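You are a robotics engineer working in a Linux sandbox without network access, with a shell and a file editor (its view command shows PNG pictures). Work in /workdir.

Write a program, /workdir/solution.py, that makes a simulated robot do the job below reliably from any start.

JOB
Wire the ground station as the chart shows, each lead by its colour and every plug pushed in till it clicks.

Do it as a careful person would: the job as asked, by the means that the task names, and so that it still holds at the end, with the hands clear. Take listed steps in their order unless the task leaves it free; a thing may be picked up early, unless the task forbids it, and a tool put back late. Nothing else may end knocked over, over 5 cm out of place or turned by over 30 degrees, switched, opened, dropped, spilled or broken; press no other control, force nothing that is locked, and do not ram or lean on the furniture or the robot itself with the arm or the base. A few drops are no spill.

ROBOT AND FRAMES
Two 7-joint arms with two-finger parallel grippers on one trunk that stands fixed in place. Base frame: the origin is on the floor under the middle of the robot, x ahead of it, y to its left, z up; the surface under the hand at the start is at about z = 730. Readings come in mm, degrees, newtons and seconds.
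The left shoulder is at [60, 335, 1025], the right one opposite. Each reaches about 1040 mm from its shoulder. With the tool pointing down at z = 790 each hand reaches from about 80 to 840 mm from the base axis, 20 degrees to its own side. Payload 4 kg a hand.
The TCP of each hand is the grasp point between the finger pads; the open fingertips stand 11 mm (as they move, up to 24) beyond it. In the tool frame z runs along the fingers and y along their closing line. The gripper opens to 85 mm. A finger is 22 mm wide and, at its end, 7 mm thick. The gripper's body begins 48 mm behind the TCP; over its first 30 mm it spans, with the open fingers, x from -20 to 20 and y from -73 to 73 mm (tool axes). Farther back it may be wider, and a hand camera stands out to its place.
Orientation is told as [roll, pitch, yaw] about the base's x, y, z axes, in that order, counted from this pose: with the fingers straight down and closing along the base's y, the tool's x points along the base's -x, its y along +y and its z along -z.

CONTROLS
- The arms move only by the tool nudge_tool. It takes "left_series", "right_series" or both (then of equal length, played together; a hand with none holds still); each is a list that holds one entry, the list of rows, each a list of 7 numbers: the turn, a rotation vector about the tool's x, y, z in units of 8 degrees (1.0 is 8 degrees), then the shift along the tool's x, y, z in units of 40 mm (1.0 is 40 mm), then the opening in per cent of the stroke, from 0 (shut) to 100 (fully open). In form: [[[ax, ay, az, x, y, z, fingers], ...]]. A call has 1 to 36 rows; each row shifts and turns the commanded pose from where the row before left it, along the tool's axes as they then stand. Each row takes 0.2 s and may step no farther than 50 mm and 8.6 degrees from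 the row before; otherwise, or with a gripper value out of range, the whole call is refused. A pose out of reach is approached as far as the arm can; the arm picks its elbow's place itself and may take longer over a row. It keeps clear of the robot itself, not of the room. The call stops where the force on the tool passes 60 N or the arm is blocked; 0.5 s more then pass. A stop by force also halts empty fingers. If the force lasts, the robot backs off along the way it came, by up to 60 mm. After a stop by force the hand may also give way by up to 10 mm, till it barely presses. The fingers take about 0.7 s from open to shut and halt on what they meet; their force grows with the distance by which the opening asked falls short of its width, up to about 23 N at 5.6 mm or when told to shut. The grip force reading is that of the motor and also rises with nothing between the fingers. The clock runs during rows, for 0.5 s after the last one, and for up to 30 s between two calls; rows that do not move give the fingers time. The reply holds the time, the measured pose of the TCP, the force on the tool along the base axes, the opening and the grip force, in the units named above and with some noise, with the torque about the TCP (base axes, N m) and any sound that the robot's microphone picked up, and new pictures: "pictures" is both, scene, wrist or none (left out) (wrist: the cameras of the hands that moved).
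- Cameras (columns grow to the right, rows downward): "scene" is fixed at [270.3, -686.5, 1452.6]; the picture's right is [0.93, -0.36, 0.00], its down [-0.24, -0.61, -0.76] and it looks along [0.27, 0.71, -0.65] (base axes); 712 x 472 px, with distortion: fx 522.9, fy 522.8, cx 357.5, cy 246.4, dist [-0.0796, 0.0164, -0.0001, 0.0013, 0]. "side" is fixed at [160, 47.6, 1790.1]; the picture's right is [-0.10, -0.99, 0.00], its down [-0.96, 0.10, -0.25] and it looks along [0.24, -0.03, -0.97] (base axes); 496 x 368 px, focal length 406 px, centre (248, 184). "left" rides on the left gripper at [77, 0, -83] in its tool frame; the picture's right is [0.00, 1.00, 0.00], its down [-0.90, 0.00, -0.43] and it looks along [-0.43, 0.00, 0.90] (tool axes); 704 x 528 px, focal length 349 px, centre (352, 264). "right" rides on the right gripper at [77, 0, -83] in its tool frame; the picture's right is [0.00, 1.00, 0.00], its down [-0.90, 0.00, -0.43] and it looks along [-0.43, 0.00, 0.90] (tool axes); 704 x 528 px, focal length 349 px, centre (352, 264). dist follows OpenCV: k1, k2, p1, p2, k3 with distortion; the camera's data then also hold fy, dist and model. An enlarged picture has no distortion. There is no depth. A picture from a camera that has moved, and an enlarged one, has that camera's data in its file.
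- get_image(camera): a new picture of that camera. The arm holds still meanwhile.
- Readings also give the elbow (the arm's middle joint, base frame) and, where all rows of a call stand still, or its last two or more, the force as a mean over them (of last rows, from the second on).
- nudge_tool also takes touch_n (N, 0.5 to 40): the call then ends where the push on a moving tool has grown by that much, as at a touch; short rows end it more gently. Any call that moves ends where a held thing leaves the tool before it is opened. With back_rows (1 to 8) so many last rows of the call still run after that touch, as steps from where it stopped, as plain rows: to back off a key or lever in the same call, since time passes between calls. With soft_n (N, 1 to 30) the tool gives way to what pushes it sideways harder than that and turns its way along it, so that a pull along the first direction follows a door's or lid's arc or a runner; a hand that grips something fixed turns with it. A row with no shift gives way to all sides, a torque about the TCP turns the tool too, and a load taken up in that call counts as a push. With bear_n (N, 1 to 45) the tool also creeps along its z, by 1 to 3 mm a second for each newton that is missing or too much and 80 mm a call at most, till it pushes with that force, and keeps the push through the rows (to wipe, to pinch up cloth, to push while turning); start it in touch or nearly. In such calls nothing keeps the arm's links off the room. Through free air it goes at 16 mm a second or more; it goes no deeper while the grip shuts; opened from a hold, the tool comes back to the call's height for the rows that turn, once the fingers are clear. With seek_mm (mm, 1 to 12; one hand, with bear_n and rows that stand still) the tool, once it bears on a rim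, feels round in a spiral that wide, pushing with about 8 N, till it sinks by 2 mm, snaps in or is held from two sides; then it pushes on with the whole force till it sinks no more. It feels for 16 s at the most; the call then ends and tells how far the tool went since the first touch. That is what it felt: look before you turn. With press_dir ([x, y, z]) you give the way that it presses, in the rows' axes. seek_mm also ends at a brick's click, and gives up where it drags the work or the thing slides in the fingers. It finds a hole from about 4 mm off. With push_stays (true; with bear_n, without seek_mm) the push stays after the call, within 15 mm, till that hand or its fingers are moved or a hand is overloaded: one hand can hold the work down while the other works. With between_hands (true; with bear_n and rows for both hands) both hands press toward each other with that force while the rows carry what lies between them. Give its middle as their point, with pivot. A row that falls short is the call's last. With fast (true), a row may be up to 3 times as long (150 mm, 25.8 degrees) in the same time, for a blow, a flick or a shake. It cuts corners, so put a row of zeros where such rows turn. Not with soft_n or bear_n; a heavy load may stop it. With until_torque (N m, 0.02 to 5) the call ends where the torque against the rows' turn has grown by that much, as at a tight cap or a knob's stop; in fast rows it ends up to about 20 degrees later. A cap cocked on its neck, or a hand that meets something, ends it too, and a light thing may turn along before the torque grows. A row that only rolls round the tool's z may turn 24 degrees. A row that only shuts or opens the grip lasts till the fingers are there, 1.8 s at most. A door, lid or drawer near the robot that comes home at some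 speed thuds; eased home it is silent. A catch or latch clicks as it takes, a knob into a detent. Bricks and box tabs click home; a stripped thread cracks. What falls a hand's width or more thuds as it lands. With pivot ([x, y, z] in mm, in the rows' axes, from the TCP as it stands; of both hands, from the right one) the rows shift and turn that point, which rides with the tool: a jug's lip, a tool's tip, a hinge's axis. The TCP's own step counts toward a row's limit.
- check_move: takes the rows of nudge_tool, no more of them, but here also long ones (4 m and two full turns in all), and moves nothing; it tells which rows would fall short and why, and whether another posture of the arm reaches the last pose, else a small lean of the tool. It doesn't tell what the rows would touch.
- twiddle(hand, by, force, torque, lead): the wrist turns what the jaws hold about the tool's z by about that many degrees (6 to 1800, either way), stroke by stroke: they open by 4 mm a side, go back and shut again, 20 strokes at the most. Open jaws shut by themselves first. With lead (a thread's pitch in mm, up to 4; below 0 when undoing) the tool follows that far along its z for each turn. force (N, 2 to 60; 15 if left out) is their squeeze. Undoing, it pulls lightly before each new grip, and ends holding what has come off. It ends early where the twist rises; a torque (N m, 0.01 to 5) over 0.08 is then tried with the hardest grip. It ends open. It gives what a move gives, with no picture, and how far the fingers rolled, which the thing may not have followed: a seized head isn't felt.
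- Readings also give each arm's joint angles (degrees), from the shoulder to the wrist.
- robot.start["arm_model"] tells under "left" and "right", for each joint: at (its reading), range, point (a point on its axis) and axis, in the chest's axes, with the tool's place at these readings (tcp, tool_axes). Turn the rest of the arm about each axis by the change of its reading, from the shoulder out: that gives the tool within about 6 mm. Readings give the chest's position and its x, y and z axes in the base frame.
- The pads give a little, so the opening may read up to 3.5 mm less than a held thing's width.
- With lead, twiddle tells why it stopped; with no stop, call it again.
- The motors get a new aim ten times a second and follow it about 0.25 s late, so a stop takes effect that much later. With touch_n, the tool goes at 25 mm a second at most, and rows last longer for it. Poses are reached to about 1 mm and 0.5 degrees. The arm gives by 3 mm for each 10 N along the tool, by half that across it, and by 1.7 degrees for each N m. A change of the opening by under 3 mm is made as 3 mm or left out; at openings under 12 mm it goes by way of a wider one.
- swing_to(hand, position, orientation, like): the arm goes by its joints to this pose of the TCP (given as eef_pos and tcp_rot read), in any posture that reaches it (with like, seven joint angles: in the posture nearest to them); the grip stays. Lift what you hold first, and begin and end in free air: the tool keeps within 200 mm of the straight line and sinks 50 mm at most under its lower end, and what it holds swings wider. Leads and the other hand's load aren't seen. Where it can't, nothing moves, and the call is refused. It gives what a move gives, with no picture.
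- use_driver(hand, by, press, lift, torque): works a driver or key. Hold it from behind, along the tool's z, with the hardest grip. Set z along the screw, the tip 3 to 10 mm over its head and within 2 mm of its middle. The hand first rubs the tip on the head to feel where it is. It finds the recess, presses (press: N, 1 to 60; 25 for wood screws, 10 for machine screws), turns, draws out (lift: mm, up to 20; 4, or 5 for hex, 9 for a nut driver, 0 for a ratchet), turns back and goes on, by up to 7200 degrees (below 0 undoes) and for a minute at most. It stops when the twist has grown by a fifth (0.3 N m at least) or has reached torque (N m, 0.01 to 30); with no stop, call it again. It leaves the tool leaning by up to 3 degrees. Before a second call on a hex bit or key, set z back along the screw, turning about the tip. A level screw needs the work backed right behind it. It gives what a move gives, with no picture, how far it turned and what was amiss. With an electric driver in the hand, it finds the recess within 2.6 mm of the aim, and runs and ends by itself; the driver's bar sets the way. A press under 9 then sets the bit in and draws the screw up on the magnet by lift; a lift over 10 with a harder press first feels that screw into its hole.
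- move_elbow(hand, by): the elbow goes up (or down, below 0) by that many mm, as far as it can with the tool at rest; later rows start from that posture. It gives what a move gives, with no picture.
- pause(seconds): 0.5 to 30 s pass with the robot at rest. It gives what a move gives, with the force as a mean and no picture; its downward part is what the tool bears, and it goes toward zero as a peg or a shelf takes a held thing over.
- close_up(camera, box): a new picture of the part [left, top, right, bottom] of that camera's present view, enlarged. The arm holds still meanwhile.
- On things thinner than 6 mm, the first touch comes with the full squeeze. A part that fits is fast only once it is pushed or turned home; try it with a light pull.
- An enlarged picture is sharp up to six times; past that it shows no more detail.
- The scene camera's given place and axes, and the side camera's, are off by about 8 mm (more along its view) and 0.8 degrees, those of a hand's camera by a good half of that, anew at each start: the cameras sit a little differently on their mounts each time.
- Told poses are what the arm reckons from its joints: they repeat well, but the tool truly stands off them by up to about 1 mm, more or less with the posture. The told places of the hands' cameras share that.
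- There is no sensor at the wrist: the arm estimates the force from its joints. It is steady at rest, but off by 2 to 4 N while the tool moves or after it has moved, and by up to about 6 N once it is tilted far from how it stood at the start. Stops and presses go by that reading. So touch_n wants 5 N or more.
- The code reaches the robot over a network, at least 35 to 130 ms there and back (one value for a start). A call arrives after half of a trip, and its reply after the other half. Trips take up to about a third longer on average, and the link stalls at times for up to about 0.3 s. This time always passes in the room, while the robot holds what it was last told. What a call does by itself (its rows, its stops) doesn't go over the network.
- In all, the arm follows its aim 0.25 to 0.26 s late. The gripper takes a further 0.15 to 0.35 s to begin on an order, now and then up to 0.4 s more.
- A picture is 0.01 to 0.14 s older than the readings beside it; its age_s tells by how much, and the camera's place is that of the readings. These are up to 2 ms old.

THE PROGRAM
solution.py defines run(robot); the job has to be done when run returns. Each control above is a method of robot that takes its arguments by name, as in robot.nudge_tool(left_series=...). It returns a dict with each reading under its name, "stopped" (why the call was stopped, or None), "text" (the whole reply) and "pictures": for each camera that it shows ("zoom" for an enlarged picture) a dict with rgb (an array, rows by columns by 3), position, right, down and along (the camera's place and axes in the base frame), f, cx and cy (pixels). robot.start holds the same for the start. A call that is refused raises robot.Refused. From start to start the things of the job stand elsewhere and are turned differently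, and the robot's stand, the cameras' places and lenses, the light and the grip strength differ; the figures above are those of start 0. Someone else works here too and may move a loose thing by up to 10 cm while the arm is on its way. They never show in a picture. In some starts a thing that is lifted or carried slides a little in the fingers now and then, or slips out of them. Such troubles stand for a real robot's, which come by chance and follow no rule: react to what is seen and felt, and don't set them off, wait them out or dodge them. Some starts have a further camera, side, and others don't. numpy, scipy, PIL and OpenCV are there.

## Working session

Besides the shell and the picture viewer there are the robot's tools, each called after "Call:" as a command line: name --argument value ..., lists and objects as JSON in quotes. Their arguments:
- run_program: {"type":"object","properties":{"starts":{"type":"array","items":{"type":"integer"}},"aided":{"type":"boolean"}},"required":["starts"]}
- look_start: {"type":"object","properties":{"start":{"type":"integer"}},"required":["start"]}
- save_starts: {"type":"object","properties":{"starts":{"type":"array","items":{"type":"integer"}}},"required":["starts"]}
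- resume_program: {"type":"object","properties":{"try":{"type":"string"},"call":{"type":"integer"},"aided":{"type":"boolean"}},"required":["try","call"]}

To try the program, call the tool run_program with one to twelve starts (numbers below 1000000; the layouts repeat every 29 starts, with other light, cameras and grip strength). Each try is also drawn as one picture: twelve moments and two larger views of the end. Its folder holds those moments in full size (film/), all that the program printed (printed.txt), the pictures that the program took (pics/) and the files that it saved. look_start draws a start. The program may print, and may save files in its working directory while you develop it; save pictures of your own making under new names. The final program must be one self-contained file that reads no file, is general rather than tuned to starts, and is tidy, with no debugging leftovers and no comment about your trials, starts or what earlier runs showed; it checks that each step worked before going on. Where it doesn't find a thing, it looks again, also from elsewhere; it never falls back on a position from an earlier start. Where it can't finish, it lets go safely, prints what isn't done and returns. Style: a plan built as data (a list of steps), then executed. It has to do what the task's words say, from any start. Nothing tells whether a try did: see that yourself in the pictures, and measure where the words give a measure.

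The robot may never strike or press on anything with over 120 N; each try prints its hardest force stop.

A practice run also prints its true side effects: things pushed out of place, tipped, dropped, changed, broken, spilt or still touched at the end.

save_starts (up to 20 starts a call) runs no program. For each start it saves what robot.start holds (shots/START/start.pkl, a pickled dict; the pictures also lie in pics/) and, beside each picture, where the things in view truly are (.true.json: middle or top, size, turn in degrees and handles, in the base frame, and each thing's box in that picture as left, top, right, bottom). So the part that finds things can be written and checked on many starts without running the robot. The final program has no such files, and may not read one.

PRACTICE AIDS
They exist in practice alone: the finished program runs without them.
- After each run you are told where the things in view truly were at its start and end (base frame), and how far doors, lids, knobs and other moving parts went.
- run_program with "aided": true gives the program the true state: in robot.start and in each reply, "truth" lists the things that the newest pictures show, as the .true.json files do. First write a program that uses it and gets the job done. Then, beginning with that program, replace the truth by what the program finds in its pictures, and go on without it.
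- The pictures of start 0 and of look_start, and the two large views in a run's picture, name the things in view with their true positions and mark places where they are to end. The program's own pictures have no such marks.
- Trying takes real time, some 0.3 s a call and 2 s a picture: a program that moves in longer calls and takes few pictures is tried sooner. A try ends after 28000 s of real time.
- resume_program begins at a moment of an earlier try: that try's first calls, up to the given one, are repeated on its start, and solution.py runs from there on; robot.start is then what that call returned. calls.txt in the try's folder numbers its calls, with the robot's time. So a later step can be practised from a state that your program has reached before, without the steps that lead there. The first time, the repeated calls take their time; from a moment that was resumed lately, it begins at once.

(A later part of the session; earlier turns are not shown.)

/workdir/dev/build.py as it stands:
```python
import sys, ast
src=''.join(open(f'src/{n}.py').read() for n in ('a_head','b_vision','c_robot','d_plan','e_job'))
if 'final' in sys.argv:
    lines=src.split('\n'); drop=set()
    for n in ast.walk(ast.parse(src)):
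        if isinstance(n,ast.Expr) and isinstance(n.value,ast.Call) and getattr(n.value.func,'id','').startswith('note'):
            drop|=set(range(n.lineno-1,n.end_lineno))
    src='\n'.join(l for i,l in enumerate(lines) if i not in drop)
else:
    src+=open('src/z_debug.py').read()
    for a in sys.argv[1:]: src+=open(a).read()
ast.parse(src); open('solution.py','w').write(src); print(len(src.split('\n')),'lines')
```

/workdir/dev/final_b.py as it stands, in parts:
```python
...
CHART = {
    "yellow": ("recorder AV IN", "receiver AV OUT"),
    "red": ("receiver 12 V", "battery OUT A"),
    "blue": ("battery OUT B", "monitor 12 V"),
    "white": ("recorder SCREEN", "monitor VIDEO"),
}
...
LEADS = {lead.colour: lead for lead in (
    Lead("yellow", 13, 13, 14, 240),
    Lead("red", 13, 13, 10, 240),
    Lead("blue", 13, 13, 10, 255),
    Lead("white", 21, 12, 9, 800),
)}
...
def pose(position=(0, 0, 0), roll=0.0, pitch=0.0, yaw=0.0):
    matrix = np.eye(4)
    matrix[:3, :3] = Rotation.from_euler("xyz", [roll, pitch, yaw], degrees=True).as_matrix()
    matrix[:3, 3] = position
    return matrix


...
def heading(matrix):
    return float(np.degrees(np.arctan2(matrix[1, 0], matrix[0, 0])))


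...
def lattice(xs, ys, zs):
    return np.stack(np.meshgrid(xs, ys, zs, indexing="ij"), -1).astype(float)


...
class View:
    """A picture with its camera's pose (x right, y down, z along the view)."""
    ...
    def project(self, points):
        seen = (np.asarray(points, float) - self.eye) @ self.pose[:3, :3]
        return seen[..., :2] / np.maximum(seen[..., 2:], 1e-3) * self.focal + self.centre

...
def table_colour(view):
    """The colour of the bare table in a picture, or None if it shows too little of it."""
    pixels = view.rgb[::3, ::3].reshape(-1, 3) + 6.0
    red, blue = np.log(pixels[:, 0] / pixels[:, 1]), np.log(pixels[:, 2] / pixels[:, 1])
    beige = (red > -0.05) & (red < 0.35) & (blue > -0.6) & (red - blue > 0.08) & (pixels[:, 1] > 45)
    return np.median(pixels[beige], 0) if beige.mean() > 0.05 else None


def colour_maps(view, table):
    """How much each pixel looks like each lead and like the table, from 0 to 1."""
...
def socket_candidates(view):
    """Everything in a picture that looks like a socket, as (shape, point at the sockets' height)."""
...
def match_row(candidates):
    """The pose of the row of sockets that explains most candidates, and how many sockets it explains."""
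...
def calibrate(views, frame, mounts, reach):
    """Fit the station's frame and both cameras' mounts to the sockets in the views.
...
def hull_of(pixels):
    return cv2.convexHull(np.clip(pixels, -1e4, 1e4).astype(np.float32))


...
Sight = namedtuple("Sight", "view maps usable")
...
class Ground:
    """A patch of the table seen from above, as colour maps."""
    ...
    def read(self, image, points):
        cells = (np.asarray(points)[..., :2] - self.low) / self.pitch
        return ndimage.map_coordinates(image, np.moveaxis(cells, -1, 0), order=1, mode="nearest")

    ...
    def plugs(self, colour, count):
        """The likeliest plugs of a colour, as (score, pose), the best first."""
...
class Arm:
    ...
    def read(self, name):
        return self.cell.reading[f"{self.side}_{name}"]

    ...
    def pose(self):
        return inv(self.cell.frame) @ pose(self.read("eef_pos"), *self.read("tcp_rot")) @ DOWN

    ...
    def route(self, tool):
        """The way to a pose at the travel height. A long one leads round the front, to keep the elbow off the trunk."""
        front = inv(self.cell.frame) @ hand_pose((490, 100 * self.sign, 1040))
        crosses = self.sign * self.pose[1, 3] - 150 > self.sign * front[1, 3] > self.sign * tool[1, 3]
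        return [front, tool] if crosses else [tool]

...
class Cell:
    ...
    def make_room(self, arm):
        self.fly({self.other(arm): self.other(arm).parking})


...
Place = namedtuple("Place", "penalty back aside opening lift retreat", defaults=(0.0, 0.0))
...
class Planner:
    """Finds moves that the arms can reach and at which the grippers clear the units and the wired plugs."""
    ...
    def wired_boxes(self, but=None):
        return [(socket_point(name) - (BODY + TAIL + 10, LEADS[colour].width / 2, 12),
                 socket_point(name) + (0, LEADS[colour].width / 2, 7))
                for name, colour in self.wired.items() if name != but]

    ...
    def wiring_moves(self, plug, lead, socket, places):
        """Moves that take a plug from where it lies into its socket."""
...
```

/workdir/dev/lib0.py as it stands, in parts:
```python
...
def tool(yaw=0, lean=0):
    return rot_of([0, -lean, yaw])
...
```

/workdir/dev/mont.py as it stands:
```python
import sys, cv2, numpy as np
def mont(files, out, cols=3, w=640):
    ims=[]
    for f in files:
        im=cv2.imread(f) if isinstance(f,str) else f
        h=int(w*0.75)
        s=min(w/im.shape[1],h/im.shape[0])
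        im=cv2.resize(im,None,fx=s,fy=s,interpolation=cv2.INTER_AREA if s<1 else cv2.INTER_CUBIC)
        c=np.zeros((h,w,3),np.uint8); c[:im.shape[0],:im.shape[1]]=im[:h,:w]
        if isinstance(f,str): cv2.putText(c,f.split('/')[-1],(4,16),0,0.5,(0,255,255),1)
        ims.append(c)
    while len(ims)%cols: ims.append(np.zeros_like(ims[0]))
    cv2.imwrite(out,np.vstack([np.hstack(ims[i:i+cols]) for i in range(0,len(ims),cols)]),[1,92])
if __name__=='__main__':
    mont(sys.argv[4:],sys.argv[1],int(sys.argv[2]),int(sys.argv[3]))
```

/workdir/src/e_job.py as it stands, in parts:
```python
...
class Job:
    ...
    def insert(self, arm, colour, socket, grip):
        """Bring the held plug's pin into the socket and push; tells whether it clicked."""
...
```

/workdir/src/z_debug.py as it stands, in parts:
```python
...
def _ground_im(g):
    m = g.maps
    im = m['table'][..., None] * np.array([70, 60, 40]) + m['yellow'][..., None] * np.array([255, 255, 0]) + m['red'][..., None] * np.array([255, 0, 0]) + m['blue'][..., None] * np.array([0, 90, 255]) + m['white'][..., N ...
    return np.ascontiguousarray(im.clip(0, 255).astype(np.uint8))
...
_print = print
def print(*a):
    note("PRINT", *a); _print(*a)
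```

View /tmp/end.jpg

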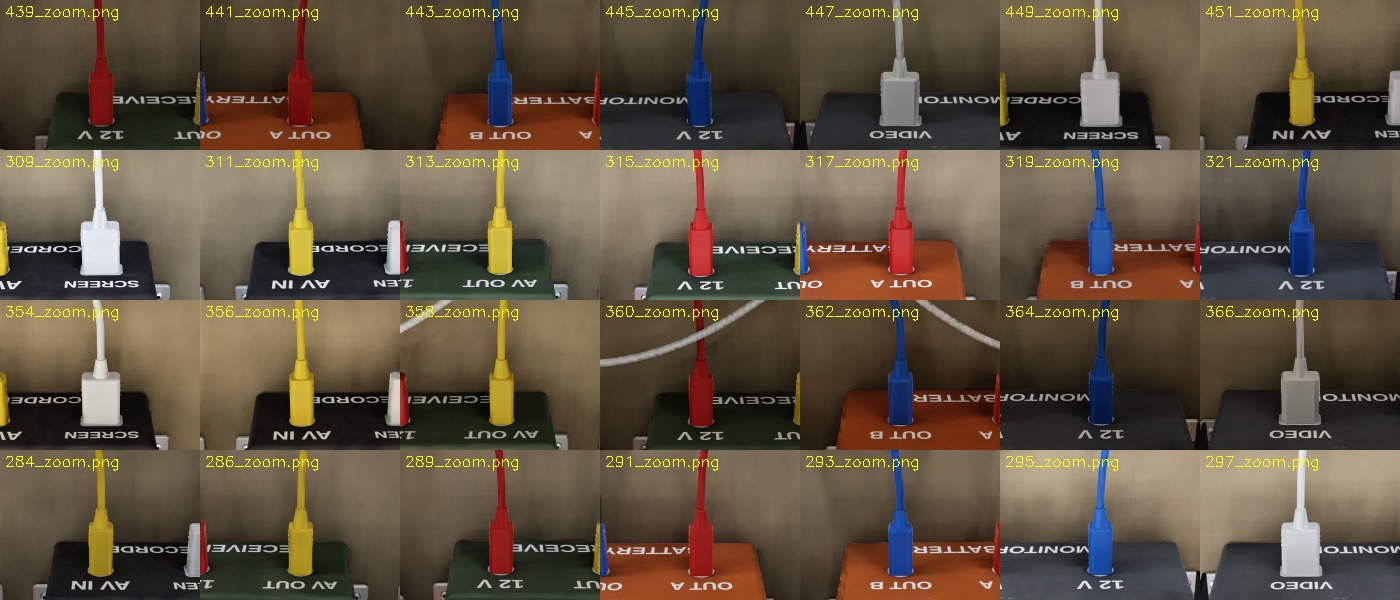

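View /workdir/runs/024_start2020/film.png

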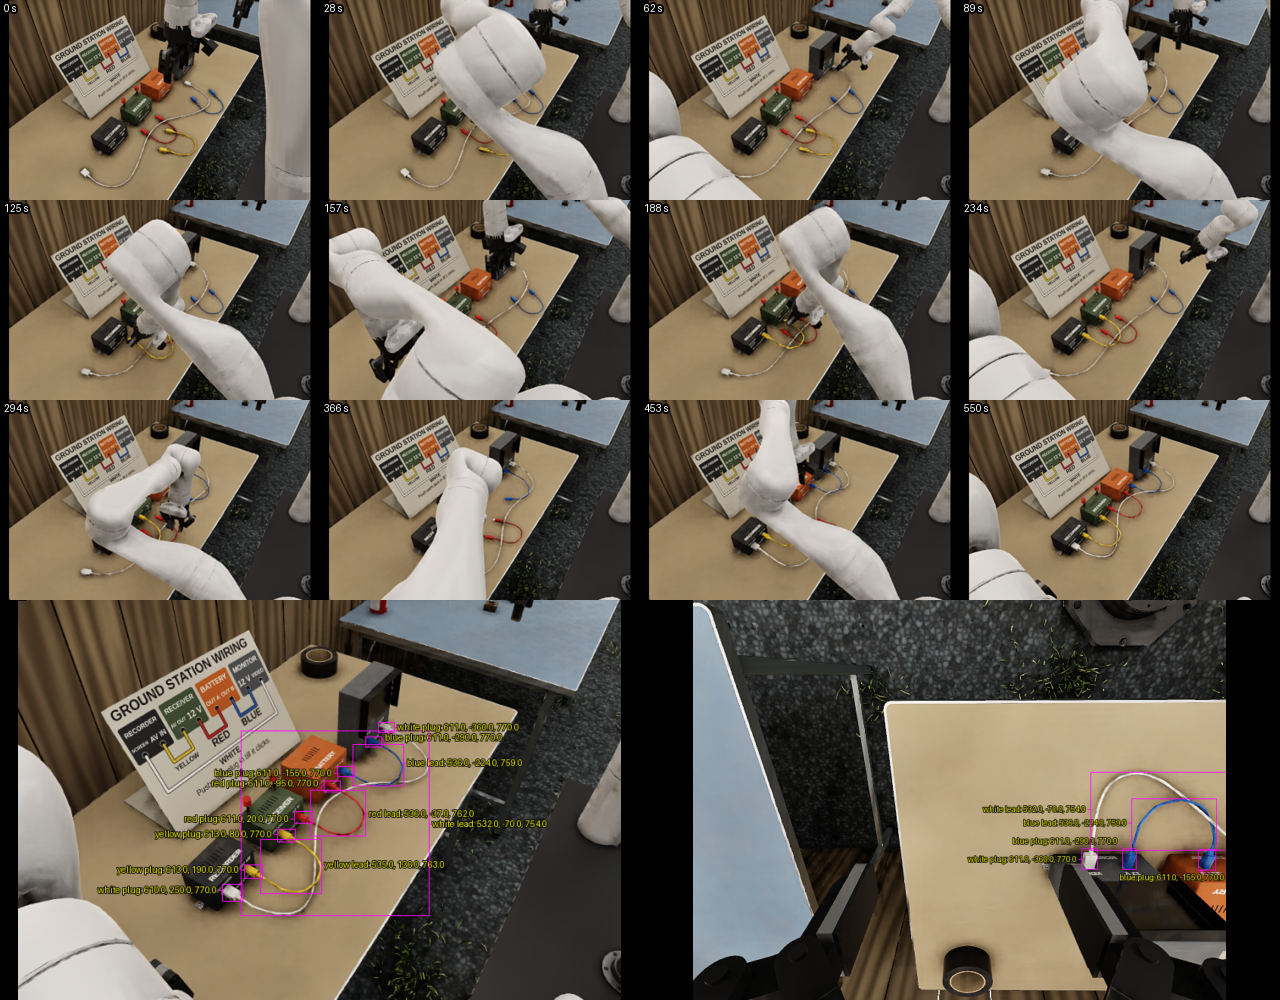

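Call:
run_program --starts '[3018,3020,3021,3023,3024,3026,3027,3029,3031,3040,3042,3043]' --aided false

```text
start 3018: the program ran to its end; ended at 568 s after 488 calls; force stops 0; side effects: none; picture: runs/025_start3018/film.png
truly, at the start (base frame, mm): yellow lead middle [389.0, 238.0, 733.0]; yellow plug middle [460.0, 297.0, 736.0], turned -81.0 degrees; yellow plug middle [474.0, 203.0, 736.0], turned -82.0 degrees; red lead middle [361.0, 149.0, 733.0]; red plug middle [451.0, 162.0, 736.0], turned -113.0 degrees; red plug middle [412.0, 75.0, 736.0], turned -114.0 degrees; blue lead middle [367.0, -73.0, 733.0]; blue plug middle [459.0, -51.0, 736.0], turned -111.0 degrees; blue plug middle [422.0, -150.0, 736.0], turned -111.0 degrees; white lead middle [299.0, 36.0, 732.0]; white plug middle [446.0, 343.0, 736.0], turned -93.0 degrees; white plug middle [413.0, -286.0, 736.0], turned -93.0 degrees; wiring chart middle [832.0, 142.0, 863.0], turned -91.0 degrees
truly, at the end (base frame, mm): yellow lead middle [435.0, 235.0, 762.0]; yellow plug middle [513.0, 290.0, 770.0], turned -90.0 degrees; yellow plug middle [513.0, 180.0, 770.0], turned -90.0 degrees; red lead middle [436.0, 63.0, 762.0]; red plug middle [511.0, 120.0, 770.0], turned -90.0 degrees; red plug middle [511.0, 5.0, 770.0], turned -90.0 degrees; blue lead middle [436.0, -122.0, 761.0]; blue plug middle [511.0, -55.0, 770.0], turned -90.0 degrees; blue plug middle [511.0, -190.0, 770.0], turned -90.0 degrees; white lead middle [360.0, 46.0, 740.0]; white plug middle [510.0, 350.0, 771.0], turned -89.0 degrees; white plug middle [511.0, -260.0, 770.0], turned -90.0 degrees
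All leads are wired.

start 3020: the program ran to its end; ended at 436 s after 267 calls; force stops 0; side effects: none; picture: runs/025_start3020/film.png
truly, at the start (base frame, mm): yellow lead middle [427.0, 103.0, 733.0]; yellow plug middle [509.0, 146.0, 736.0], turned -93.0 degrees; yellow plug middle [504.0, 51.0, 736.0], turned -93.0 degrees; red lead middle [426.0, -38.0, 733.0]; red plug middle [513.0, -14.0, 736.0], turned -106.0 degrees; red plug middle [487.0, -105.0, 736.0], turned -106.0 degrees; blue lead middle [409.0, -170.0, 733.0]; blue plug middle [504.0, -169.0, 736.0], turned -123.0 degrees; blue plug middle [446.0, -257.0, 736.0], turned -123.0 degrees; white lead middle [321.0, 8.0, 715.0]; white plug middle [503.0, 305.0, 736.0], turned -94.0 degrees; white plug middle [413.0, -318.0, 736.0], turned -98.0 degrees
truly, at the end (base frame, mm): yellow lead middle [485.0, 135.0, 763.0]; yellow plug middle [563.0, 190.0, 770.0], turned -90.0 degrees; yellow plug middle [563.0, 80.0, 770.0], turned -90.0 degrees; red lead middle [486.0, -37.0, 762.0]; red plug middle [561.0, 20.0, 770.0], turned -90.0 degrees; red plug middle [561.0, -95.0, 770.0], turned -90.0 degrees; blue lead middle [486.0, -222.0, 759.0]; blue plug middle [561.0, -155.0, 770.0], turned -90.0 degrees; blue plug middle [561.0, -290.0, 769.0], turned -90.0 degrees; white lead middle [413.0, -41.0, 740.0]; white plug middle [560.0, 250.0, 771.0], turned -90.0 degrees; white plug middle [561.0, -360.0, 770.0], turned -90.0 degrees
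All leads are wired.

start 3021: the program ran to its end; ended at 418 s after 264 calls; force stops 0; side effects: none; picture: runs/025_start3021/film.png
truly, at the start (base frame, mm): yellow lead middle [432.0, 246.0, 733.0]; yellow plug middle [524.0, 254.0, 736.0], turned -116.0 degrees; yellow plug middle [482.0, 169.0, 736.0], turned -116.0 degrees; red lead middle [383.0, 41.0, 733.0]; red plug middle [430.0, 118.0, 736.0], turned -63.0 degrees; red plug middle [473.0, 33.0, 736.0], turned -63.0 degrees; blue lead middle [440.0, -131.0, 733.0]; blue plug middle [526.0, -91.0, 736.0], turned -99.0 degrees; blue plug middle [509.0, -195.0, 736.0], turned -99.0 degrees; white lead middle [341.0, 20.0, 732.0]; white plug middle [487.0, 328.0, 736.0], turned -93.0 degrees; white plug middle [456.0, -301.0, 736.0], turned -93.0 degrees
truly, at the end (base frame, mm): yellow lead middle [485.0, 235.0, 762.0]; yellow plug middle [563.0, 290.0, 770.0], turned -90.0 degrees; yellow plug middle [563.0, 180.0, 770.0], turned -90.0 degrees; red lead middle [485.0, 63.0, 764.0]; red plug middle [561.0, 120.0, 771.0], turned -90.0 degrees; red plug middle [561.0, 5.0, 770.0], turned -90.0 degrees; blue lead middle [486.0, -122.0, 761.0]; blue plug middle [561.0, -55.0, 770.0], turned -90.0 degrees; blue plug middle [561.0, -190.0, 770.0], turned -90.0 degrees; white lead middle [408.0, 37.0, 740.0]; white plug middle [560.0, 350.0, 770.0], turned -90.0 degrees; white plug middle [560.0, -260.0, 770.0], turned -90.0 degrees
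All leads are wired.

start 3023: the program ran to its end; ended at 385 s after 242 calls; force stops 0; side effects: none; picture: runs/025_start3023/film.png
truly, at the start (base frame, mm): yellow lead middle [495.0, 192.0, 733.0]; yellow plug middle [581.0, 227.0, 736.0], turned -99.0 degrees; yellow plug middle [566.0, 133.0, 736.0], turned -99.0 degrees; red lead middle [476.0, -8.0, 733.0]; red plug middle [534.0, 61.0, 736.0], turned -72.0 degrees; red plug middle [564.0, -29.0, 736.0], turned -72.0 degrees; blue lead middle [424.0, -206.0, 733.0]; blue plug middle [508.0, -163.0, 736.0], turned -96.0 degrees; blue plug middle [496.0, -267.0, 736.0], turned -96.0 degrees; white lead middle [391.0, -20.0, 732.0]; white plug middle [514.0, 298.0, 736.0], turned -89.0 degrees; white plug middle [530.0, -332.0, 736.0], turned -88.0 degrees
truly, at the end (base frame, mm): yellow lead middle [535.0, 135.0, 763.0]; yellow plug middle [613.0, 190.0, 770.0], turned -90.0 degrees; yellow plug middle [613.0, 80.0, 770.0], turned -90.0 degrees; red lead middle [536.0, -37.0, 761.0]; red plug middle [611.0, 20.0, 770.0], turned -90.0 degrees; red plug middle [611.0, -95.0, 770.0], turned -90.0 degrees; blue lead middle [536.0, -222.0, 761.0]; blue plug middle [611.0, -155.0, 770.0], turned -90.0 degrees; blue plug middle [611.0, -290.0, 770.0], turned -90.0 degrees; white lead middle [459.0, -44.0, 739.0]; white plug middle [610.0, 250.0, 771.0], turned -90.0 degrees; white plug middle [610.0, -360.0, 769.0], turned -90.0 degrees
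All leads are wired.

start 3024: the program ran to its end; ended at 392 s after 237 calls; force stops 0; side effects: none; picture: runs/025_start3024/film.png
truly, at the start (base frame, mm): yellow lead middle [393.0, 247.0, 733.0]; yellow plug middle [478.0, 282.0, 736.0], turned -99.0 degrees; yellow plug middle [464.0, 188.0, 736.0], turned -99.0 degrees; red lead middle [411.0, 47.0, 733.0]; red plug middle [486.0, 108.0, 736.0], turned -79.0 degrees; red plug middle [488.0, 1.0, 737.0], turned -87.0 degrees; blue lead middle [423.0, -39.0, 734.0]; blue plug middle [516.0, -35.0, 736.0], turned -121.0 degrees; blue plug middle [464.0, -125.0, 736.0], turned -122.0 degrees; white lead middle [309.0, 40.0, 690.0]; white plug middle [408.0, 360.0, 737.0], turned -76.0 degrees; white plug middle [470.0, -262.0, 736.0], turned -104.0 degrees; wiring chart middle [794.0, 213.0, 863.0], turned -92.0 degrees
truly, at the end (base frame, mm): yellow lead middle [485.0, 235.0, 763.0]; yellow plug middle [563.0, 290.0, 770.0], turned -90.0 degrees; yellow plug middle [563.0, 180.0, 770.0], turned -90.0 degrees; red lead middle [488.0, 66.0, 755.0]; red plug middle [561.0, 120.0, 770.0], turned -90.0 degrees; red plug middle [561.0, 5.0, 770.0], turned -90.0 degrees; blue lead middle [486.0, -122.0, 762.0]; blue plug middle [561.0, -55.0, 770.0], turned -90.0 degrees; blue plug middle [561.0, -190.0, 770.0], turned -90.0 degrees; white lead middle [406.0, 40.0, 740.0]; white plug middle [560.0, 350.0, 771.0], turned -90.0 degrees; white plug middle [560.0, -260.0, 770.0], turned -90.0 degrees
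All leads are wired.

start 3026: the program ran to its end; ended at 427 s after 260 calls; force stops 0; side effects: none; picture: runs/025_start3026/film.png
truly, at the start (base frame, mm): yellow lead middle [384.0, 6.0, 735.0]; yellow plug middle [429.0, 86.0, 737.0], turned -62.0 degrees; yellow plug middle [479.0, 0.0, 736.0], turned -64.0 degrees; red lead middle [363.0, 4.0, 733.0]; red plug middle [453.0, 27.0, 736.0], turned -106.0 degrees; red plug middle [421.0, -63.0, 736.0], turned -106.0 degrees; blue lead middle [393.0, -197.0, 733.0]; blue plug middle [432.0, -111.0, 736.0], turned -58.0 degrees; blue plug middle [488.0, -200.0, 736.0], turned -58.0 degrees; white lead middle [334.0, -74.0, 732.0]; white plug middle [490.0, 232.0, 736.0], turned -94.0 degrees; white plug middle [440.0, -396.0, 736.0], turned -95.0 degrees; wiring chart middle [821.0, 65.0, 863.0], turned -88.0 degrees
truly, at the end (base frame, mm): yellow lead middle [485.0, 135.0, 763.0]; yellow plug middle [563.0, 190.0, 770.0], turned -90.0 degrees; yellow plug middle [563.0, 80.0, 770.0], turned -90.0 degrees; red lead middle [486.0, -37.0, 763.0]; red plug middle [561.0, 20.0, 771.0], turned -90.0 degrees; red plug middle [561.0, -95.0, 770.0], turned -90.0 degrees; blue lead middle [486.0, -222.0, 761.0]; blue plug middle [561.0, -155.0, 770.0], turned -90.0 degrees; blue plug middle [561.0, -290.0, 770.0], turned -90.0 degrees; white lead middle [407.0, -60.0, 740.0]; white plug middle [560.0, 250.0, 770.0], turned -90.0 degrees; white plug middle [561.0, -360.0, 770.0], turned -90.0 degrees
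All leads are wired.

start 3027: the program ran to its end; ended at 427 s after 244 calls; force stops 0; side effects: none; picture: runs/025_start3027/film.png
truly, at the start (base frame, mm): yellow lead middle [361.0, 154.0, 733.0]; yellow plug middle [441.0, 202.0, 736.0], turned -90.0 degrees; yellow plug middle [440.0, 106.0, 736.0], turned -90.0 degrees; red lead middle [435.0, -59.0, 733.0]; red plug middle [503.0, 2.0, 736.0], turned -80.0 degrees; red plug middle [519.0, -92.0, 736.0], turned -80.0 degrees; blue lead middle [339.0, -107.0, 733.0]; blue plug middle [422.0, -61.0, 736.0], turned -94.0 degrees; blue plug middle [414.0, -160.0, 736.0], turned -90.0 degrees; white lead middle [318.0, 44.0, 707.0]; white plug middle [477.0, 354.0, 736.0], turned -83.0 degrees; white plug middle [433.0, -273.0, 736.0], turned -98.0 degrees; wiring chart middle [879.0, 167.0, 863.0], turned -85.0 degrees
truly, at the end (base frame, mm): yellow lead middle [485.0, 185.0, 763.0]; yellow plug middle [563.0, 240.0, 770.0], turned -90.0 degrees; yellow plug middle [563.0, 130.0, 770.0], turned -90.0 degrees; red lead middle [486.0, 13.0, 763.0]; red plug middle [561.0, 70.0, 770.0], turned -90.0 degrees; red plug middle [561.0, -45.0, 770.0], turned -90.0 degrees; blue lead middle [486.0, -173.0, 761.0]; blue plug middle [561.0, -105.0, 770.0], turned -90.0 degrees; blue plug middle [561.0, -240.0, 770.0], turned -89.0 degrees; white lead middle [408.0, 0.0, 740.0]; white plug middle [560.0, 300.0, 770.0], turned -90.0 degrees; white plug middle [560.0, -310.0, 770.0], turned -90.0 degrees
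All leads are wired.

start 3029: the program ran to its end; ended at 384 s after 241 calls; force stops 0; side effects: none; picture: runs/025_start3029/film.png
truly, at the start (base frame, mm): yellow lead middle [387.0, 121.0, 733.0]; yellow plug middle [479.0, 135.0, 736.0], turned -112.0 degrees; yellow plug middle [443.0, 47.0, 736.0], turned -112.0 degrees; red lead middle [398.0, -58.0, 733.0]; red plug middle [475.0, -11.0, 736.0], turned -90.0 degrees; red plug middle [475.0, -106.0, 736.0], turned -90.0 degrees; blue lead middle [347.0, -194.0, 733.0]; blue plug middle [435.0, -178.0, 736.0], turned -116.0 degrees; blue plug middle [407.0, -267.0, 736.0], turned -108.0 degrees; white lead middle [291.0, -123.0, 730.0]; white plug middle [363.0, 210.0, 736.0], turned -79.0 degrees; white plug middle [481.0, -409.0, 736.0], turned -79.0 degrees
truly, at the end (base frame, mm): yellow lead middle [435.0, 85.0, 763.0]; yellow plug middle [513.0, 140.0, 770.0], turned -90.0 degrees; yellow plug middle [513.0, 30.0, 770.0], turned -90.0 degrees; red lead middle [436.0, -87.0, 762.0]; red plug middle [511.0, -30.0, 770.0], turned -90.0 degrees; red plug middle [511.0, -145.0, 770.0], turned -90.0 degrees; blue lead middle [436.0, -273.0, 761.0]; blue plug middle [511.0, -205.0, 770.0], turned -90.0 degrees; blue plug middle [511.0, -340.0, 770.0], turned -89.0 degrees; white lead middle [357.0, -111.0, 740.0]; white plug middle [510.0, 200.0, 771.0], turned -90.0 degrees; white plug middle [510.0, -410.0, 770.0], turned -90.0 degrees
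All leads are wired.

start 3031: the program ran to its end; ended at 511 s after 306 calls; force stops 0; side effects: none; picture: runs/025_start3031/film.png
truly, at the start (base frame, mm): yellow lead middle [435.0, 193.0, 733.0]; yellow plug middle [502.0, 257.0, 736.0], turned -77.0 degrees; yellow plug middle [523.0, 165.0, 736.0], turned -77.0 degrees; red lead middle [497.0, 57.0, 733.0]; red plug middle [577.0, 98.0, 736.0], turned -95.0 degrees; red plug middle [570.0, 4.0, 736.0], turned -94.0 degrees; blue lead middle [465.0, 31.0, 734.0]; blue plug middle [557.0, 50.0, 736.0], turned -112.0 degrees; blue plug middle [518.0, -46.0, 736.0], turned -113.0 degrees; white lead middle [401.0, 15.0, 732.0]; white plug middle [524.0, 333.0, 736.0], turned -89.0 degrees; white plug middle [539.0, -297.0, 736.0], turned -89.0 degrees
truly, at the end (base frame, mm): yellow lead middle [535.0, 234.0, 762.0]; yellow plug middle [613.0, 290.0, 770.0], turned -90.0 degrees; yellow plug middle [613.0, 180.0, 770.0], turned -89.0 degrees; red lead middle [536.0, 62.0, 763.0]; red plug middle [611.0, 120.0, 770.0], turned -90.0 degrees; red plug middle [611.0, 5.0, 770.0], turned -90.0 degrees; blue lead middle [536.0, -122.0, 759.0]; blue plug middle [611.0, -55.0, 770.0], turned -90.0 degrees; blue plug middle [610.0, -190.0, 769.0], turned -90.0 degrees; white lead middle [460.0, 34.0, 740.0]; white plug middle [610.0, 350.0, 770.0], turned -89.0 degrees; white plug middle [610.0, -260.0, 770.0], turned -90.0 degrees
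All leads are wired.

start 3040: the program ran to its end; ended at 930 s after 583 calls; force stops 0; side effects: none; picture: runs/025_start3040/film.png
truly, at the start (base frame, mm): yellow lead middle [476.0, 54.0, 733.0]; yellow plug middle [540.0, 121.0, 736.0], turned -74.0 degrees; yellow plug middle [565.0, 30.0, 736.0], turned -74.0 degrees; red lead middle [457.0, 29.0, 734.0]; red plug middle [538.0, 70.0, 736.0], turned -94.0 degrees; red plug middle [528.0, -24.0, 736.0], turned -93.0 degrees; blue lead middle [418.0, -133.0, 733.0]; blue plug middle [507.0, -101.0, 736.0], turned -104.0 degrees; blue plug middle [481.0, -203.0, 736.0], turned -104.0 degrees; white lead middle [364.0, -58.0, 696.0]; white plug middle [514.0, 255.0, 736.0], turned -72.0 degrees; white plug middle [484.0, -370.0, 736.0], turned -100.0 degrees
truly, at the end (base frame, mm): yellow lead middle [535.0, 85.0, 762.0]; yellow plug middle [613.0, 140.0, 770.0], turned -90.0 degrees; yellow plug middle [613.0, 30.0, 770.0], turned -90.0 degrees; red lead middle [536.0, -89.0, 761.0]; red plug middle [611.0, -30.0, 770.0], turned -90.0 degrees; red plug middle [611.0, -145.0, 770.0], turned -90.0 degrees; blue lead middle [536.0, -272.0, 759.0]; blue plug middle [611.0, -205.0, 769.0], turned -90.0 degrees; blue plug middle [611.0, -340.0, 770.0], turned -90.0 degrees; white lead middle [437.0, -70.0, 736.0]; white plug middle [491.0, 237.0, 736.0], turned -92.0 degrees; white plug middle [611.0, -410.0, 770.0], turned -90.0 degrees
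wire_next_plug: the white plug is not where it was seen
wire_next_plug: the white plug is not where it was seen
wire_next_plug: the white plug is not where it was seen
wire_next_plug: the white plug is not where it was seen
wire_next_plug: the white plug is not where it was seen
wire_next_plug: the white plug is not where it was seen
wire_next_plug: the white plug is not where it was seen
wire_next_plug: the white plug is not where it was seen
wire_next_plug: the white plug is not where it was seen
wire_next_plug: the white plug is not where it was seen
check_socket: the white plug is not where it was seen
check_socket: the white plug is not where it was seen
check_socket: the white plug is not where it was seen
Not done, no plug is home at: recorder SCREEN

start 3042: the program ran to its end; ended at 1321 s after 1701 calls; force stops 0; side effects: none; picture: runs/025_start3042/film.png
truly, at the start (base frame, mm): yellow lead middle [293.0, 264.0, 733.0]; yellow plug middle [372.0, 311.0, 736.0], turned -90.0 degrees; yellow plug middle [372.0, 216.0, 736.0], turned -90.0 degrees; red lead middle [299.0, 19.0, 733.0]; red plug middle [352.0, 92.0, 736.0], turned -67.0 degrees; red plug middle [388.0, 4.0, 736.0], turned -67.0 degrees; blue lead middle [246.0, -117.0, 733.0]; blue plug middle [330.0, -74.0, 736.0], turned -96.0 degrees; blue plug middle [319.0, -179.0, 736.0], turned -96.0 degrees; white lead middle [301.0, 87.0, 737.0]; white plug middle [370.0, 429.0, 736.0], turned -137.0 degrees; white plug middle [366.0, -223.0, 736.0], turned -111.0 degrees; wiring chart middle [748.0, 86.0, 863.0], turned -105.0 degrees
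truly, at the end (base frame, mm): yellow lead middle [385.0, 233.0, 763.0]; yellow plug middle [463.0, 290.0, 770.0], turned -90.0 degrees; yellow plug middle [463.0, 180.0, 770.0], turned -90.0 degrees; red lead middle [386.0, 63.0, 763.0]; red plug middle [461.0, 120.0, 770.0], turned -90.0 degrees; red plug middle [461.0, 5.0, 770.0], turned -90.0 degrees; blue lead middle [386.0, -123.0, 761.0]; blue plug middle [461.0, -55.0, 770.0], turned -90.0 degrees; blue plug middle [461.0, -190.0, 770.0], turned -89.0 degrees; white lead middle [257.0, 47.0, 731.0]; white plug middle [460.0, 350.0, 770.0], turned 92.0 degrees; white plug middle [370.0, -229.0, 736.0], turned -95.0 degrees
Not done, no plug is home at: monitor VIDEO

start 3043: the program ran to its end; ended at 444 s after 257 calls; force stops 0; side effects: none; picture: runs/025_start3043/film.png
truly, at the start (base frame, mm): yellow lead middle [289.0, 223.0, 733.0]; yellow plug middle [352.0, 293.0, 736.0], turned -71.0 degrees; yellow plug middle [377.0, 201.0, 736.0], turned -72.0 degrees; red lead middle [304.0, 93.0, 733.0]; red plug middle [390.0, 122.0, 736.0], turned -103.0 degrees; red plug middle [369.0, 29.0, 736.0], turned -103.0 degrees; blue lead middle [232.0, -62.0, 736.0]; blue plug middle [315.0, -18.0, 737.0], turned -97.0 degrees; blue plug middle [305.0, -123.0, 737.0], turned -96.0 degrees; white lead middle [254.0, 41.0, 732.0]; white plug middle [415.0, 342.0, 736.0], turned -93.0 degrees; white plug middle [371.0, -287.0, 736.0], turned -94.0 degrees; wiring chart middle [691.0, 227.0, 863.0], turned -87.0 degrees
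truly, at the end (base frame, mm): yellow lead middle [385.0, 235.0, 763.0]; yellow plug middle [463.0, 290.0, 770.0], turned -90.0 degrees; yellow plug middle [463.0, 180.0, 770.0], turned -90.0 degrees; red lead middle [386.0, 62.0, 762.0]; red plug middle [461.0, 120.0, 770.0], turned -90.0 degrees; red plug middle [461.0, 5.0, 770.0], turned -90.0 degrees; blue lead middle [386.0, -123.0, 762.0]; blue plug middle [461.0, -55.0, 770.0], turned -90.0 degrees; blue plug middle [461.0, -190.0, 770.0], turned -89.0 degrees; white lead middle [306.0, 44.0, 740.0]; white plug middle [460.0, 350.0, 770.0], turned -90.0 degrees; white plug middle [460.0, -260.0, 771.0], turned -90.0 degrees
All leads are wired.
```

```bash
cd /workdir; tail -45 runs/025_start3040/calls.txt | awk '{printf "%s:%s ", $1, $4}'; echo; ls runs/025_start3040/pics/*_zoom.png | tail -22 | xargs -n1 basename | tr '\n' ' '; echo; for s in 3042 3018; do awk '{print $4}' runs/025_start$s/calls.txt | uniq -c | awk -v s=$s 'BEGIN{n=0; printf "%s: ", s} {if($2=="check_move" && $1>3) printf "[@%d %d checks] ", n, $1; n+=$1}'; echo; done; python3 dev/mont.py /tmp/f.jpg 4 352 $(ls runs/025_start3040/pics/*_zoom.png | tail -15 | head -8)
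```

```text
539:nudge_tool 540:get_image 541:get_image 542:nudge_tool 543:get_image 544:get_image 545:nudge_tool 546:get_image 547:get_image 548:nudge_tool 549:get_image 550:get_image 551:nudge_tool 552:get_image 553:get_image 554:nudge_tool 555:close_up 556:nudge_tool 557:close_up 558:check_move 559:nudge_tool 560:nudge_tool 561:nudge_tool 562:nudge_tool 563:nudge_tool 564:nudge_tool 565:nudge_tool 566:nudge_tool 567:nudge_tool 568:nudge_tool 569:nudge_tool 570:close_up 571:nudge_tool 572:close_up 573:nudge_tool 574:close_up 575:nudge_tool 576:close_up 577:nudge_tool 578:close_up 579:nudge_tool 580:close_up 581:nudge_tool 582:close_up 583:nudge_tool 
387_zoom.png 391_zoom.png 395_zoom.png 408_zoom.png 419_zoom.png 437_zoom.png 455_zoom.png 472_zoom.png 490_zoom.png 507_zoom.png 525_zoom.png 570_zoom.png 588_zoom.png 605_zoom.png 607_zoom.png 621_zoom.png 623_zoom.png 625_zoom.png 627_zoom.png 629_zoom.png 631_zoom.png 633_zoom.png 
3042: [@29 6 checks] [@141 79 checks] [@238 7 checks] [@288 79 checks] [@412 4 checks] [@433 79 checks] [@531 79 checks] [@629 79 checks] [@727 79 checks] [@825 79 checks] [@923 79 checks] [@1021 79 checks] [@1119 78 checks] [@1218 79 checks] [@1316 79 checks] [@1414 79 checks] [@1512 79 checks] [@1627 4 checks] 
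3018: [@52 6 checks] [@215 79 checks] [@313 72 checks] [@402 37 checks] 
```

View /tmp/f.jpg

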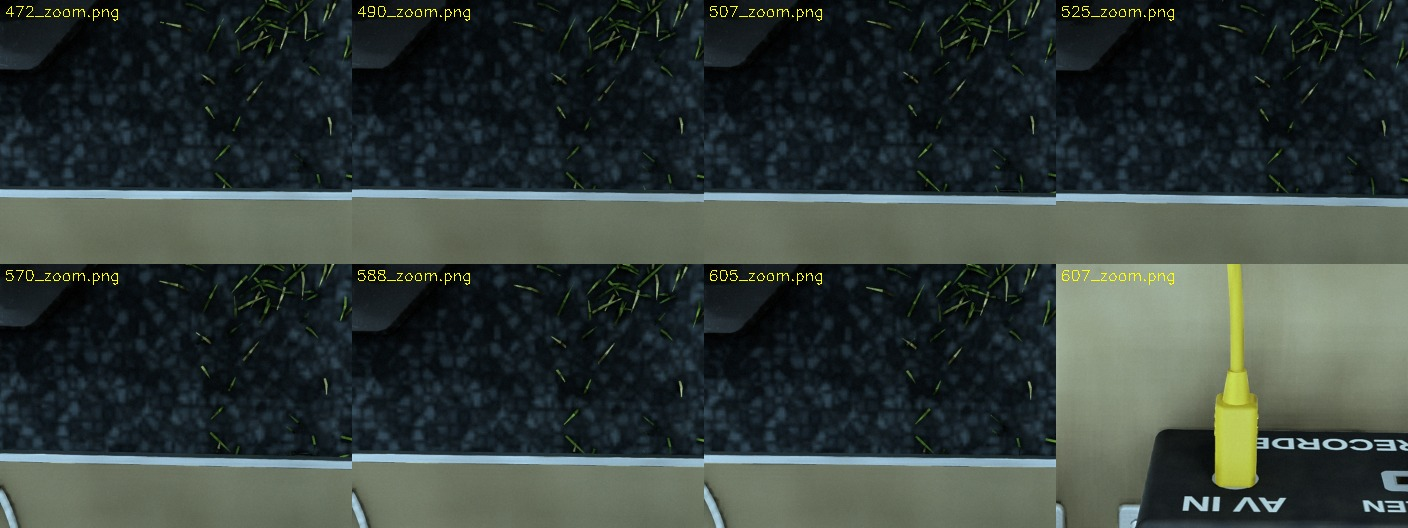

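```bash
cd /workdir && cp -r src src_v4 && python3 dev/build.py >/dev/null && cp solution.py /tmp/devsol.py && cp dev/final_b.py solution.py && cat > dev/replay.py <<'EOF'
"""Rebuild calibration and surveys offline from a run's pictures."""
import sys, json, glob, os, importlib.util
import numpy as np, cv2
spec=importlib.util.spec_from_file_location('S','/tmp/devsol.py'); S=importlib.util.module_from_spec(spec); spec.loader.exec_module(S)
def pics(run):
    out=[]
    for f in sorted(glob.glob(run+'/pics/*.png'), key=lambda f:int(os.path.basename(f).split('_')[0])):
        n,k=os.path.basename(f)[:-4].split('_')
        if k in('left','right','zoom'): out.append((int(n),k,f))
    return out
def load(f):
    d=json.load(open(f[:-4]+'.json')); d['rgb']=cv2.imread(f)[...,::-1].copy(); return d
if __name__=='__main__':
    P=pics(sys.argv[1]); print([(n,k[0]) for n,k,f in P[:26]], '...', [(n,k[0]) for n,k,f in P[-32:]]); d=load(P[3][2]); d.pop('rgb'); print(d)
EOF
python3 dev/replay.py runs/025_start3040
```

```text
[(0, 'l'), (0, 'r'), (2, 'l'), (3, 'r'), (6, 'l'), (7, 'r'), (9, 'l'), (10, 'r'), (12, 'l'), (13, 'r'), (16, 'l'), (17, 'r'), (19, 'l'), (20, 'r'), (23, 'l'), (24, 'r'), (26, 'l'), (27, 'r'), (30, 'l'), (31, 'r'), (33, 'l'), (34, 'r'), (37, 'l'), (38, 'r'), (41, 'z'), (47, 'z')] ... [(568, 'r'), (570, 'z'), (572, 'l'), (573, 'r'), (575, 'l'), (576, 'r'), (578, 'l'), (579, 'r'), (581, 'l'), (582, 'r'), (584, 'l'), (585, 'r'), (588, 'z'), (590, 'l'), (591, 'r'), (593, 'l'), (594, 'r'), (596, 'l'), (597, 'r'), (599, 'l'), (600, 'r'), (602, 'l'), (603, 'r'), (605, 'z'), (607, 'z'), (621, 'z'), (623, 'z'), (625, 'z'), (627, 'z'), (629, 'z'), (631, 'z'), (633, 'z')]
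{'position': [312.8, -169.7, 1000.6], 'right': [0.0058, 1.0, 0.0017], 'down': [0.5688, -0.0046, 0.8224], 'along': [0.8224, -0.0038, -0.5689], 'f': 348.6, 'cx': 352.0, 'cy': 264.0, 'age_s': 0.136}
```

```bash
cd /workdir && cat >> dev/replay.py <<'EOF'

def calib(run):
    P=[p for p in pics(run) if p[0]>0 and p[1]!='zoom']
    frame=S.pose((0,0,730)); mounts={'left':np.eye(4),'right':np.eye(4)}; cand=[]; i=0
    while True:
        for n,k,f in P[i:i+2]: cand+=S.socket_candidates(S.View(load(f),k,frame,mounts[k]))
        i+=2; row,count=S.match_row(cand)
        if count>=6: break
    frame=frame@row
    views=[S.View(load(f),k,frame,mounts[k]) for n,k,f in P[i:i+10]]
    for reach in (18,3): frame,mounts,counts=S.calibrate(views,frame,mounts,reach)
    return frame,mounts,P[i+10:]
def sights(P,frame,mounts,wired={}):
    out=[]; tables={k:np.array([150.,135,110]) for k in mounts}
    for n,k,f in P:
        v=S.View(load(f),k,frame,mounts[k]); t=S.table_colour(v)
        if t is not None: tables[k]=t
        u=np.zeros(v.rgb.shape[:2],np.float32); u[:330]=1
        for low,high in S.Planner(None,wired).wired_boxes():
            c=S.lattice(*zip(np.add(low,(8,-2,3)),np.add(high,(0,2,2)))).reshape(-1,3)
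            cv2.fillConvexPoly(u,S.hull_of(v.project(c)).astype(np.int32),0.0)
        out.append(S.Sight(v,S.colour_maps(v,tables[k]),u))
    return out
EOF
cat > dev/t20.py <<'EOF'
import sys; sys.path.insert(0,'dev')
from replay import *
run='runs/025_start3040'
frame,mounts,P=calib(run); print(frame[:3,3])
wired={s:c for c,ss in S.CHART.items() for s in ss if s!='recorder SCREEN'}
ims=[]
for sel in (P[:4],P[-10:-6],P[-10:]):
    ss=sights(sel,frame,mounts,wired if sel[0]!=P[0] else {})
    g=S.Ground(ss,(-400,-950),(-1,340),1.25)
    print([(round(sc,2),np.round(p[:2,3]).tolist(),S.heading(p)) for sc,p in g.plugs('white',4)], [S.table_colour(s.view) for s in ss[:2]])
    ims.append(S._ground_im(g)[::-1,::-1])
raw=np.hstack([cv2.resize(load(P[k][2])['rgb'],(516,387)) for k in (-10,-9)])[::-1,::-1]
cv2.imwrite('/tmp/g.jpg',np.vstack([ims[2],raw[:,:ims[0].shape[1]]])[...,::-1])
EOF
python3 dev/t20.py
```

```text
[624.8 200.6 730.2]
[(0.98, [-138.0, -569.0], -7.499999999999999), (0.6, [-15.0, 328.0], -15.000000000000002), (0.58, [-258.0, 328.0], -165.0), (0.58, [-261.0, -301.0], -75.0)] [array([79., 79., 61.]), array([202., 189., 155.])]
[(0.6, [-15.0, 328.0], -15.000000000000002), (0.59, [-258.0, 328.0], -165.0), (0.56, [-261.0, -301.0], -75.0), (0.47, [-261.0, -132.0], -75.0)] [array([74., 74., 57.]), array([124., 115.,  90.])]
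[(0.73, [-304.0, 121.0], 165.0), (0.6, [-264.0, -202.0], -75.0), (0.6, [-15.0, 328.0], -15.000000000000002), (0.57, [-264.0, -279.0], 75.0)] [array([74., 74., 57.]), array([124., 115.,  90.])]
```

View /tmp/g.jpg

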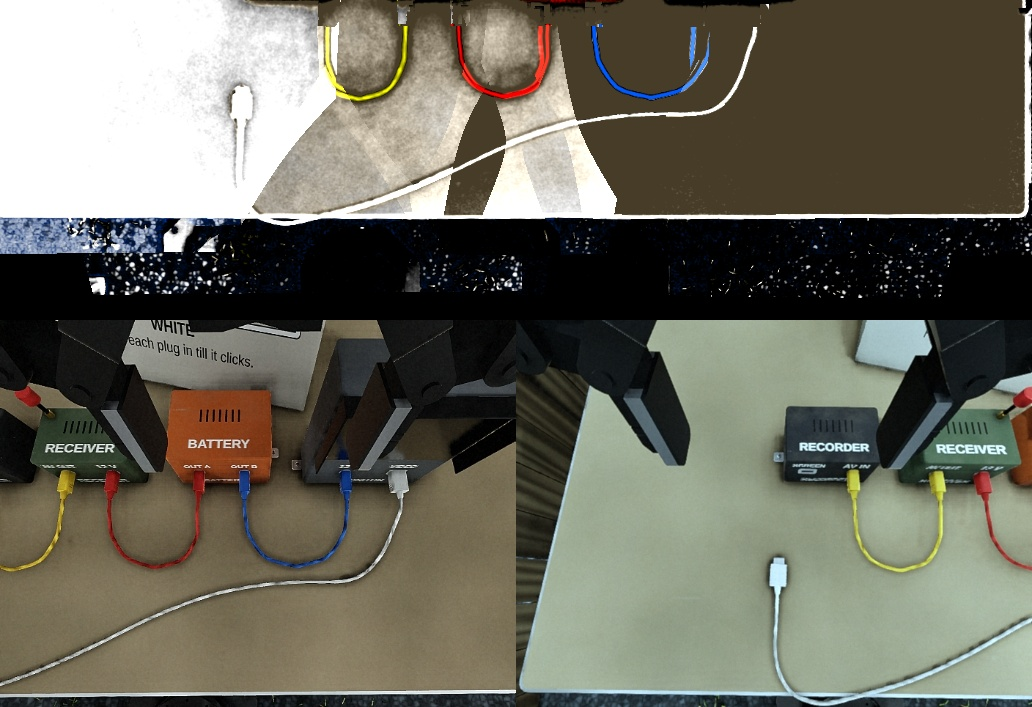

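```bash
cd /workdir && sed -n 136,143p runs/025_start3042/calls.txt | tr '\n' ';'; cat > dev/x_probe.py <<'EOF'

def run(robot):
    a = robot.get_image(camera='left'); b = robot.get_image(camera='right')
    r = robot.pause(seconds=0.5)
    class R:
        Refused = robot.Refused
        start = {**r, 'pictures': {**a['pictures'], **b['pictures']}}
        def __getattr__(s, n): return getattr(robot, n)
    job = Job(R()); cell = job.cell
    cell.frame = pose((475, 350, 730))
    for arm in cell.arms: _print(arm.side, arm.read('joint angles'), arm.read('eef_pos'), arm.read('elbow'))
    lead = LEADS['white']; free = [Place(0, 18, 0, lead.width + 13)]
    for x, y, yaw in ((-109,-573,-21),(-70,-610,-10),(-56,-610,0)):
        moves = sorted(job.planner.wiring_moves(pose((x, y, 6), yaw=yaw), lead, 'monitor VIDEO', free), key=lambda m: m.cost)
        for m in moves[:5]:
            cell.make_room(m.arm)
            rows = m.arm.rows(m.arm.route(m.way[0]) + m.way[1:], 400, 90)
            t = robot.check_move(**{m.arm.side + "_series": [rows]})['text']
            _print(x, y, m.arm.side, round(np.degrees(np.arcsin(m.hold.tool[2, 0]))), len(rows), t[28:150])
EOF
python3 dev/build.py dev/x_probe.py
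```

```text
136 223.8 s nudge_tool;137 223.9 s get_image;138 223.9 s get_image;139 229.1 s nudge_tool;140 229.1 s close_up;141 233.8 s nudge_tool;142 233.8 s check_move;143 233.8 s check_move;1674 lines
```

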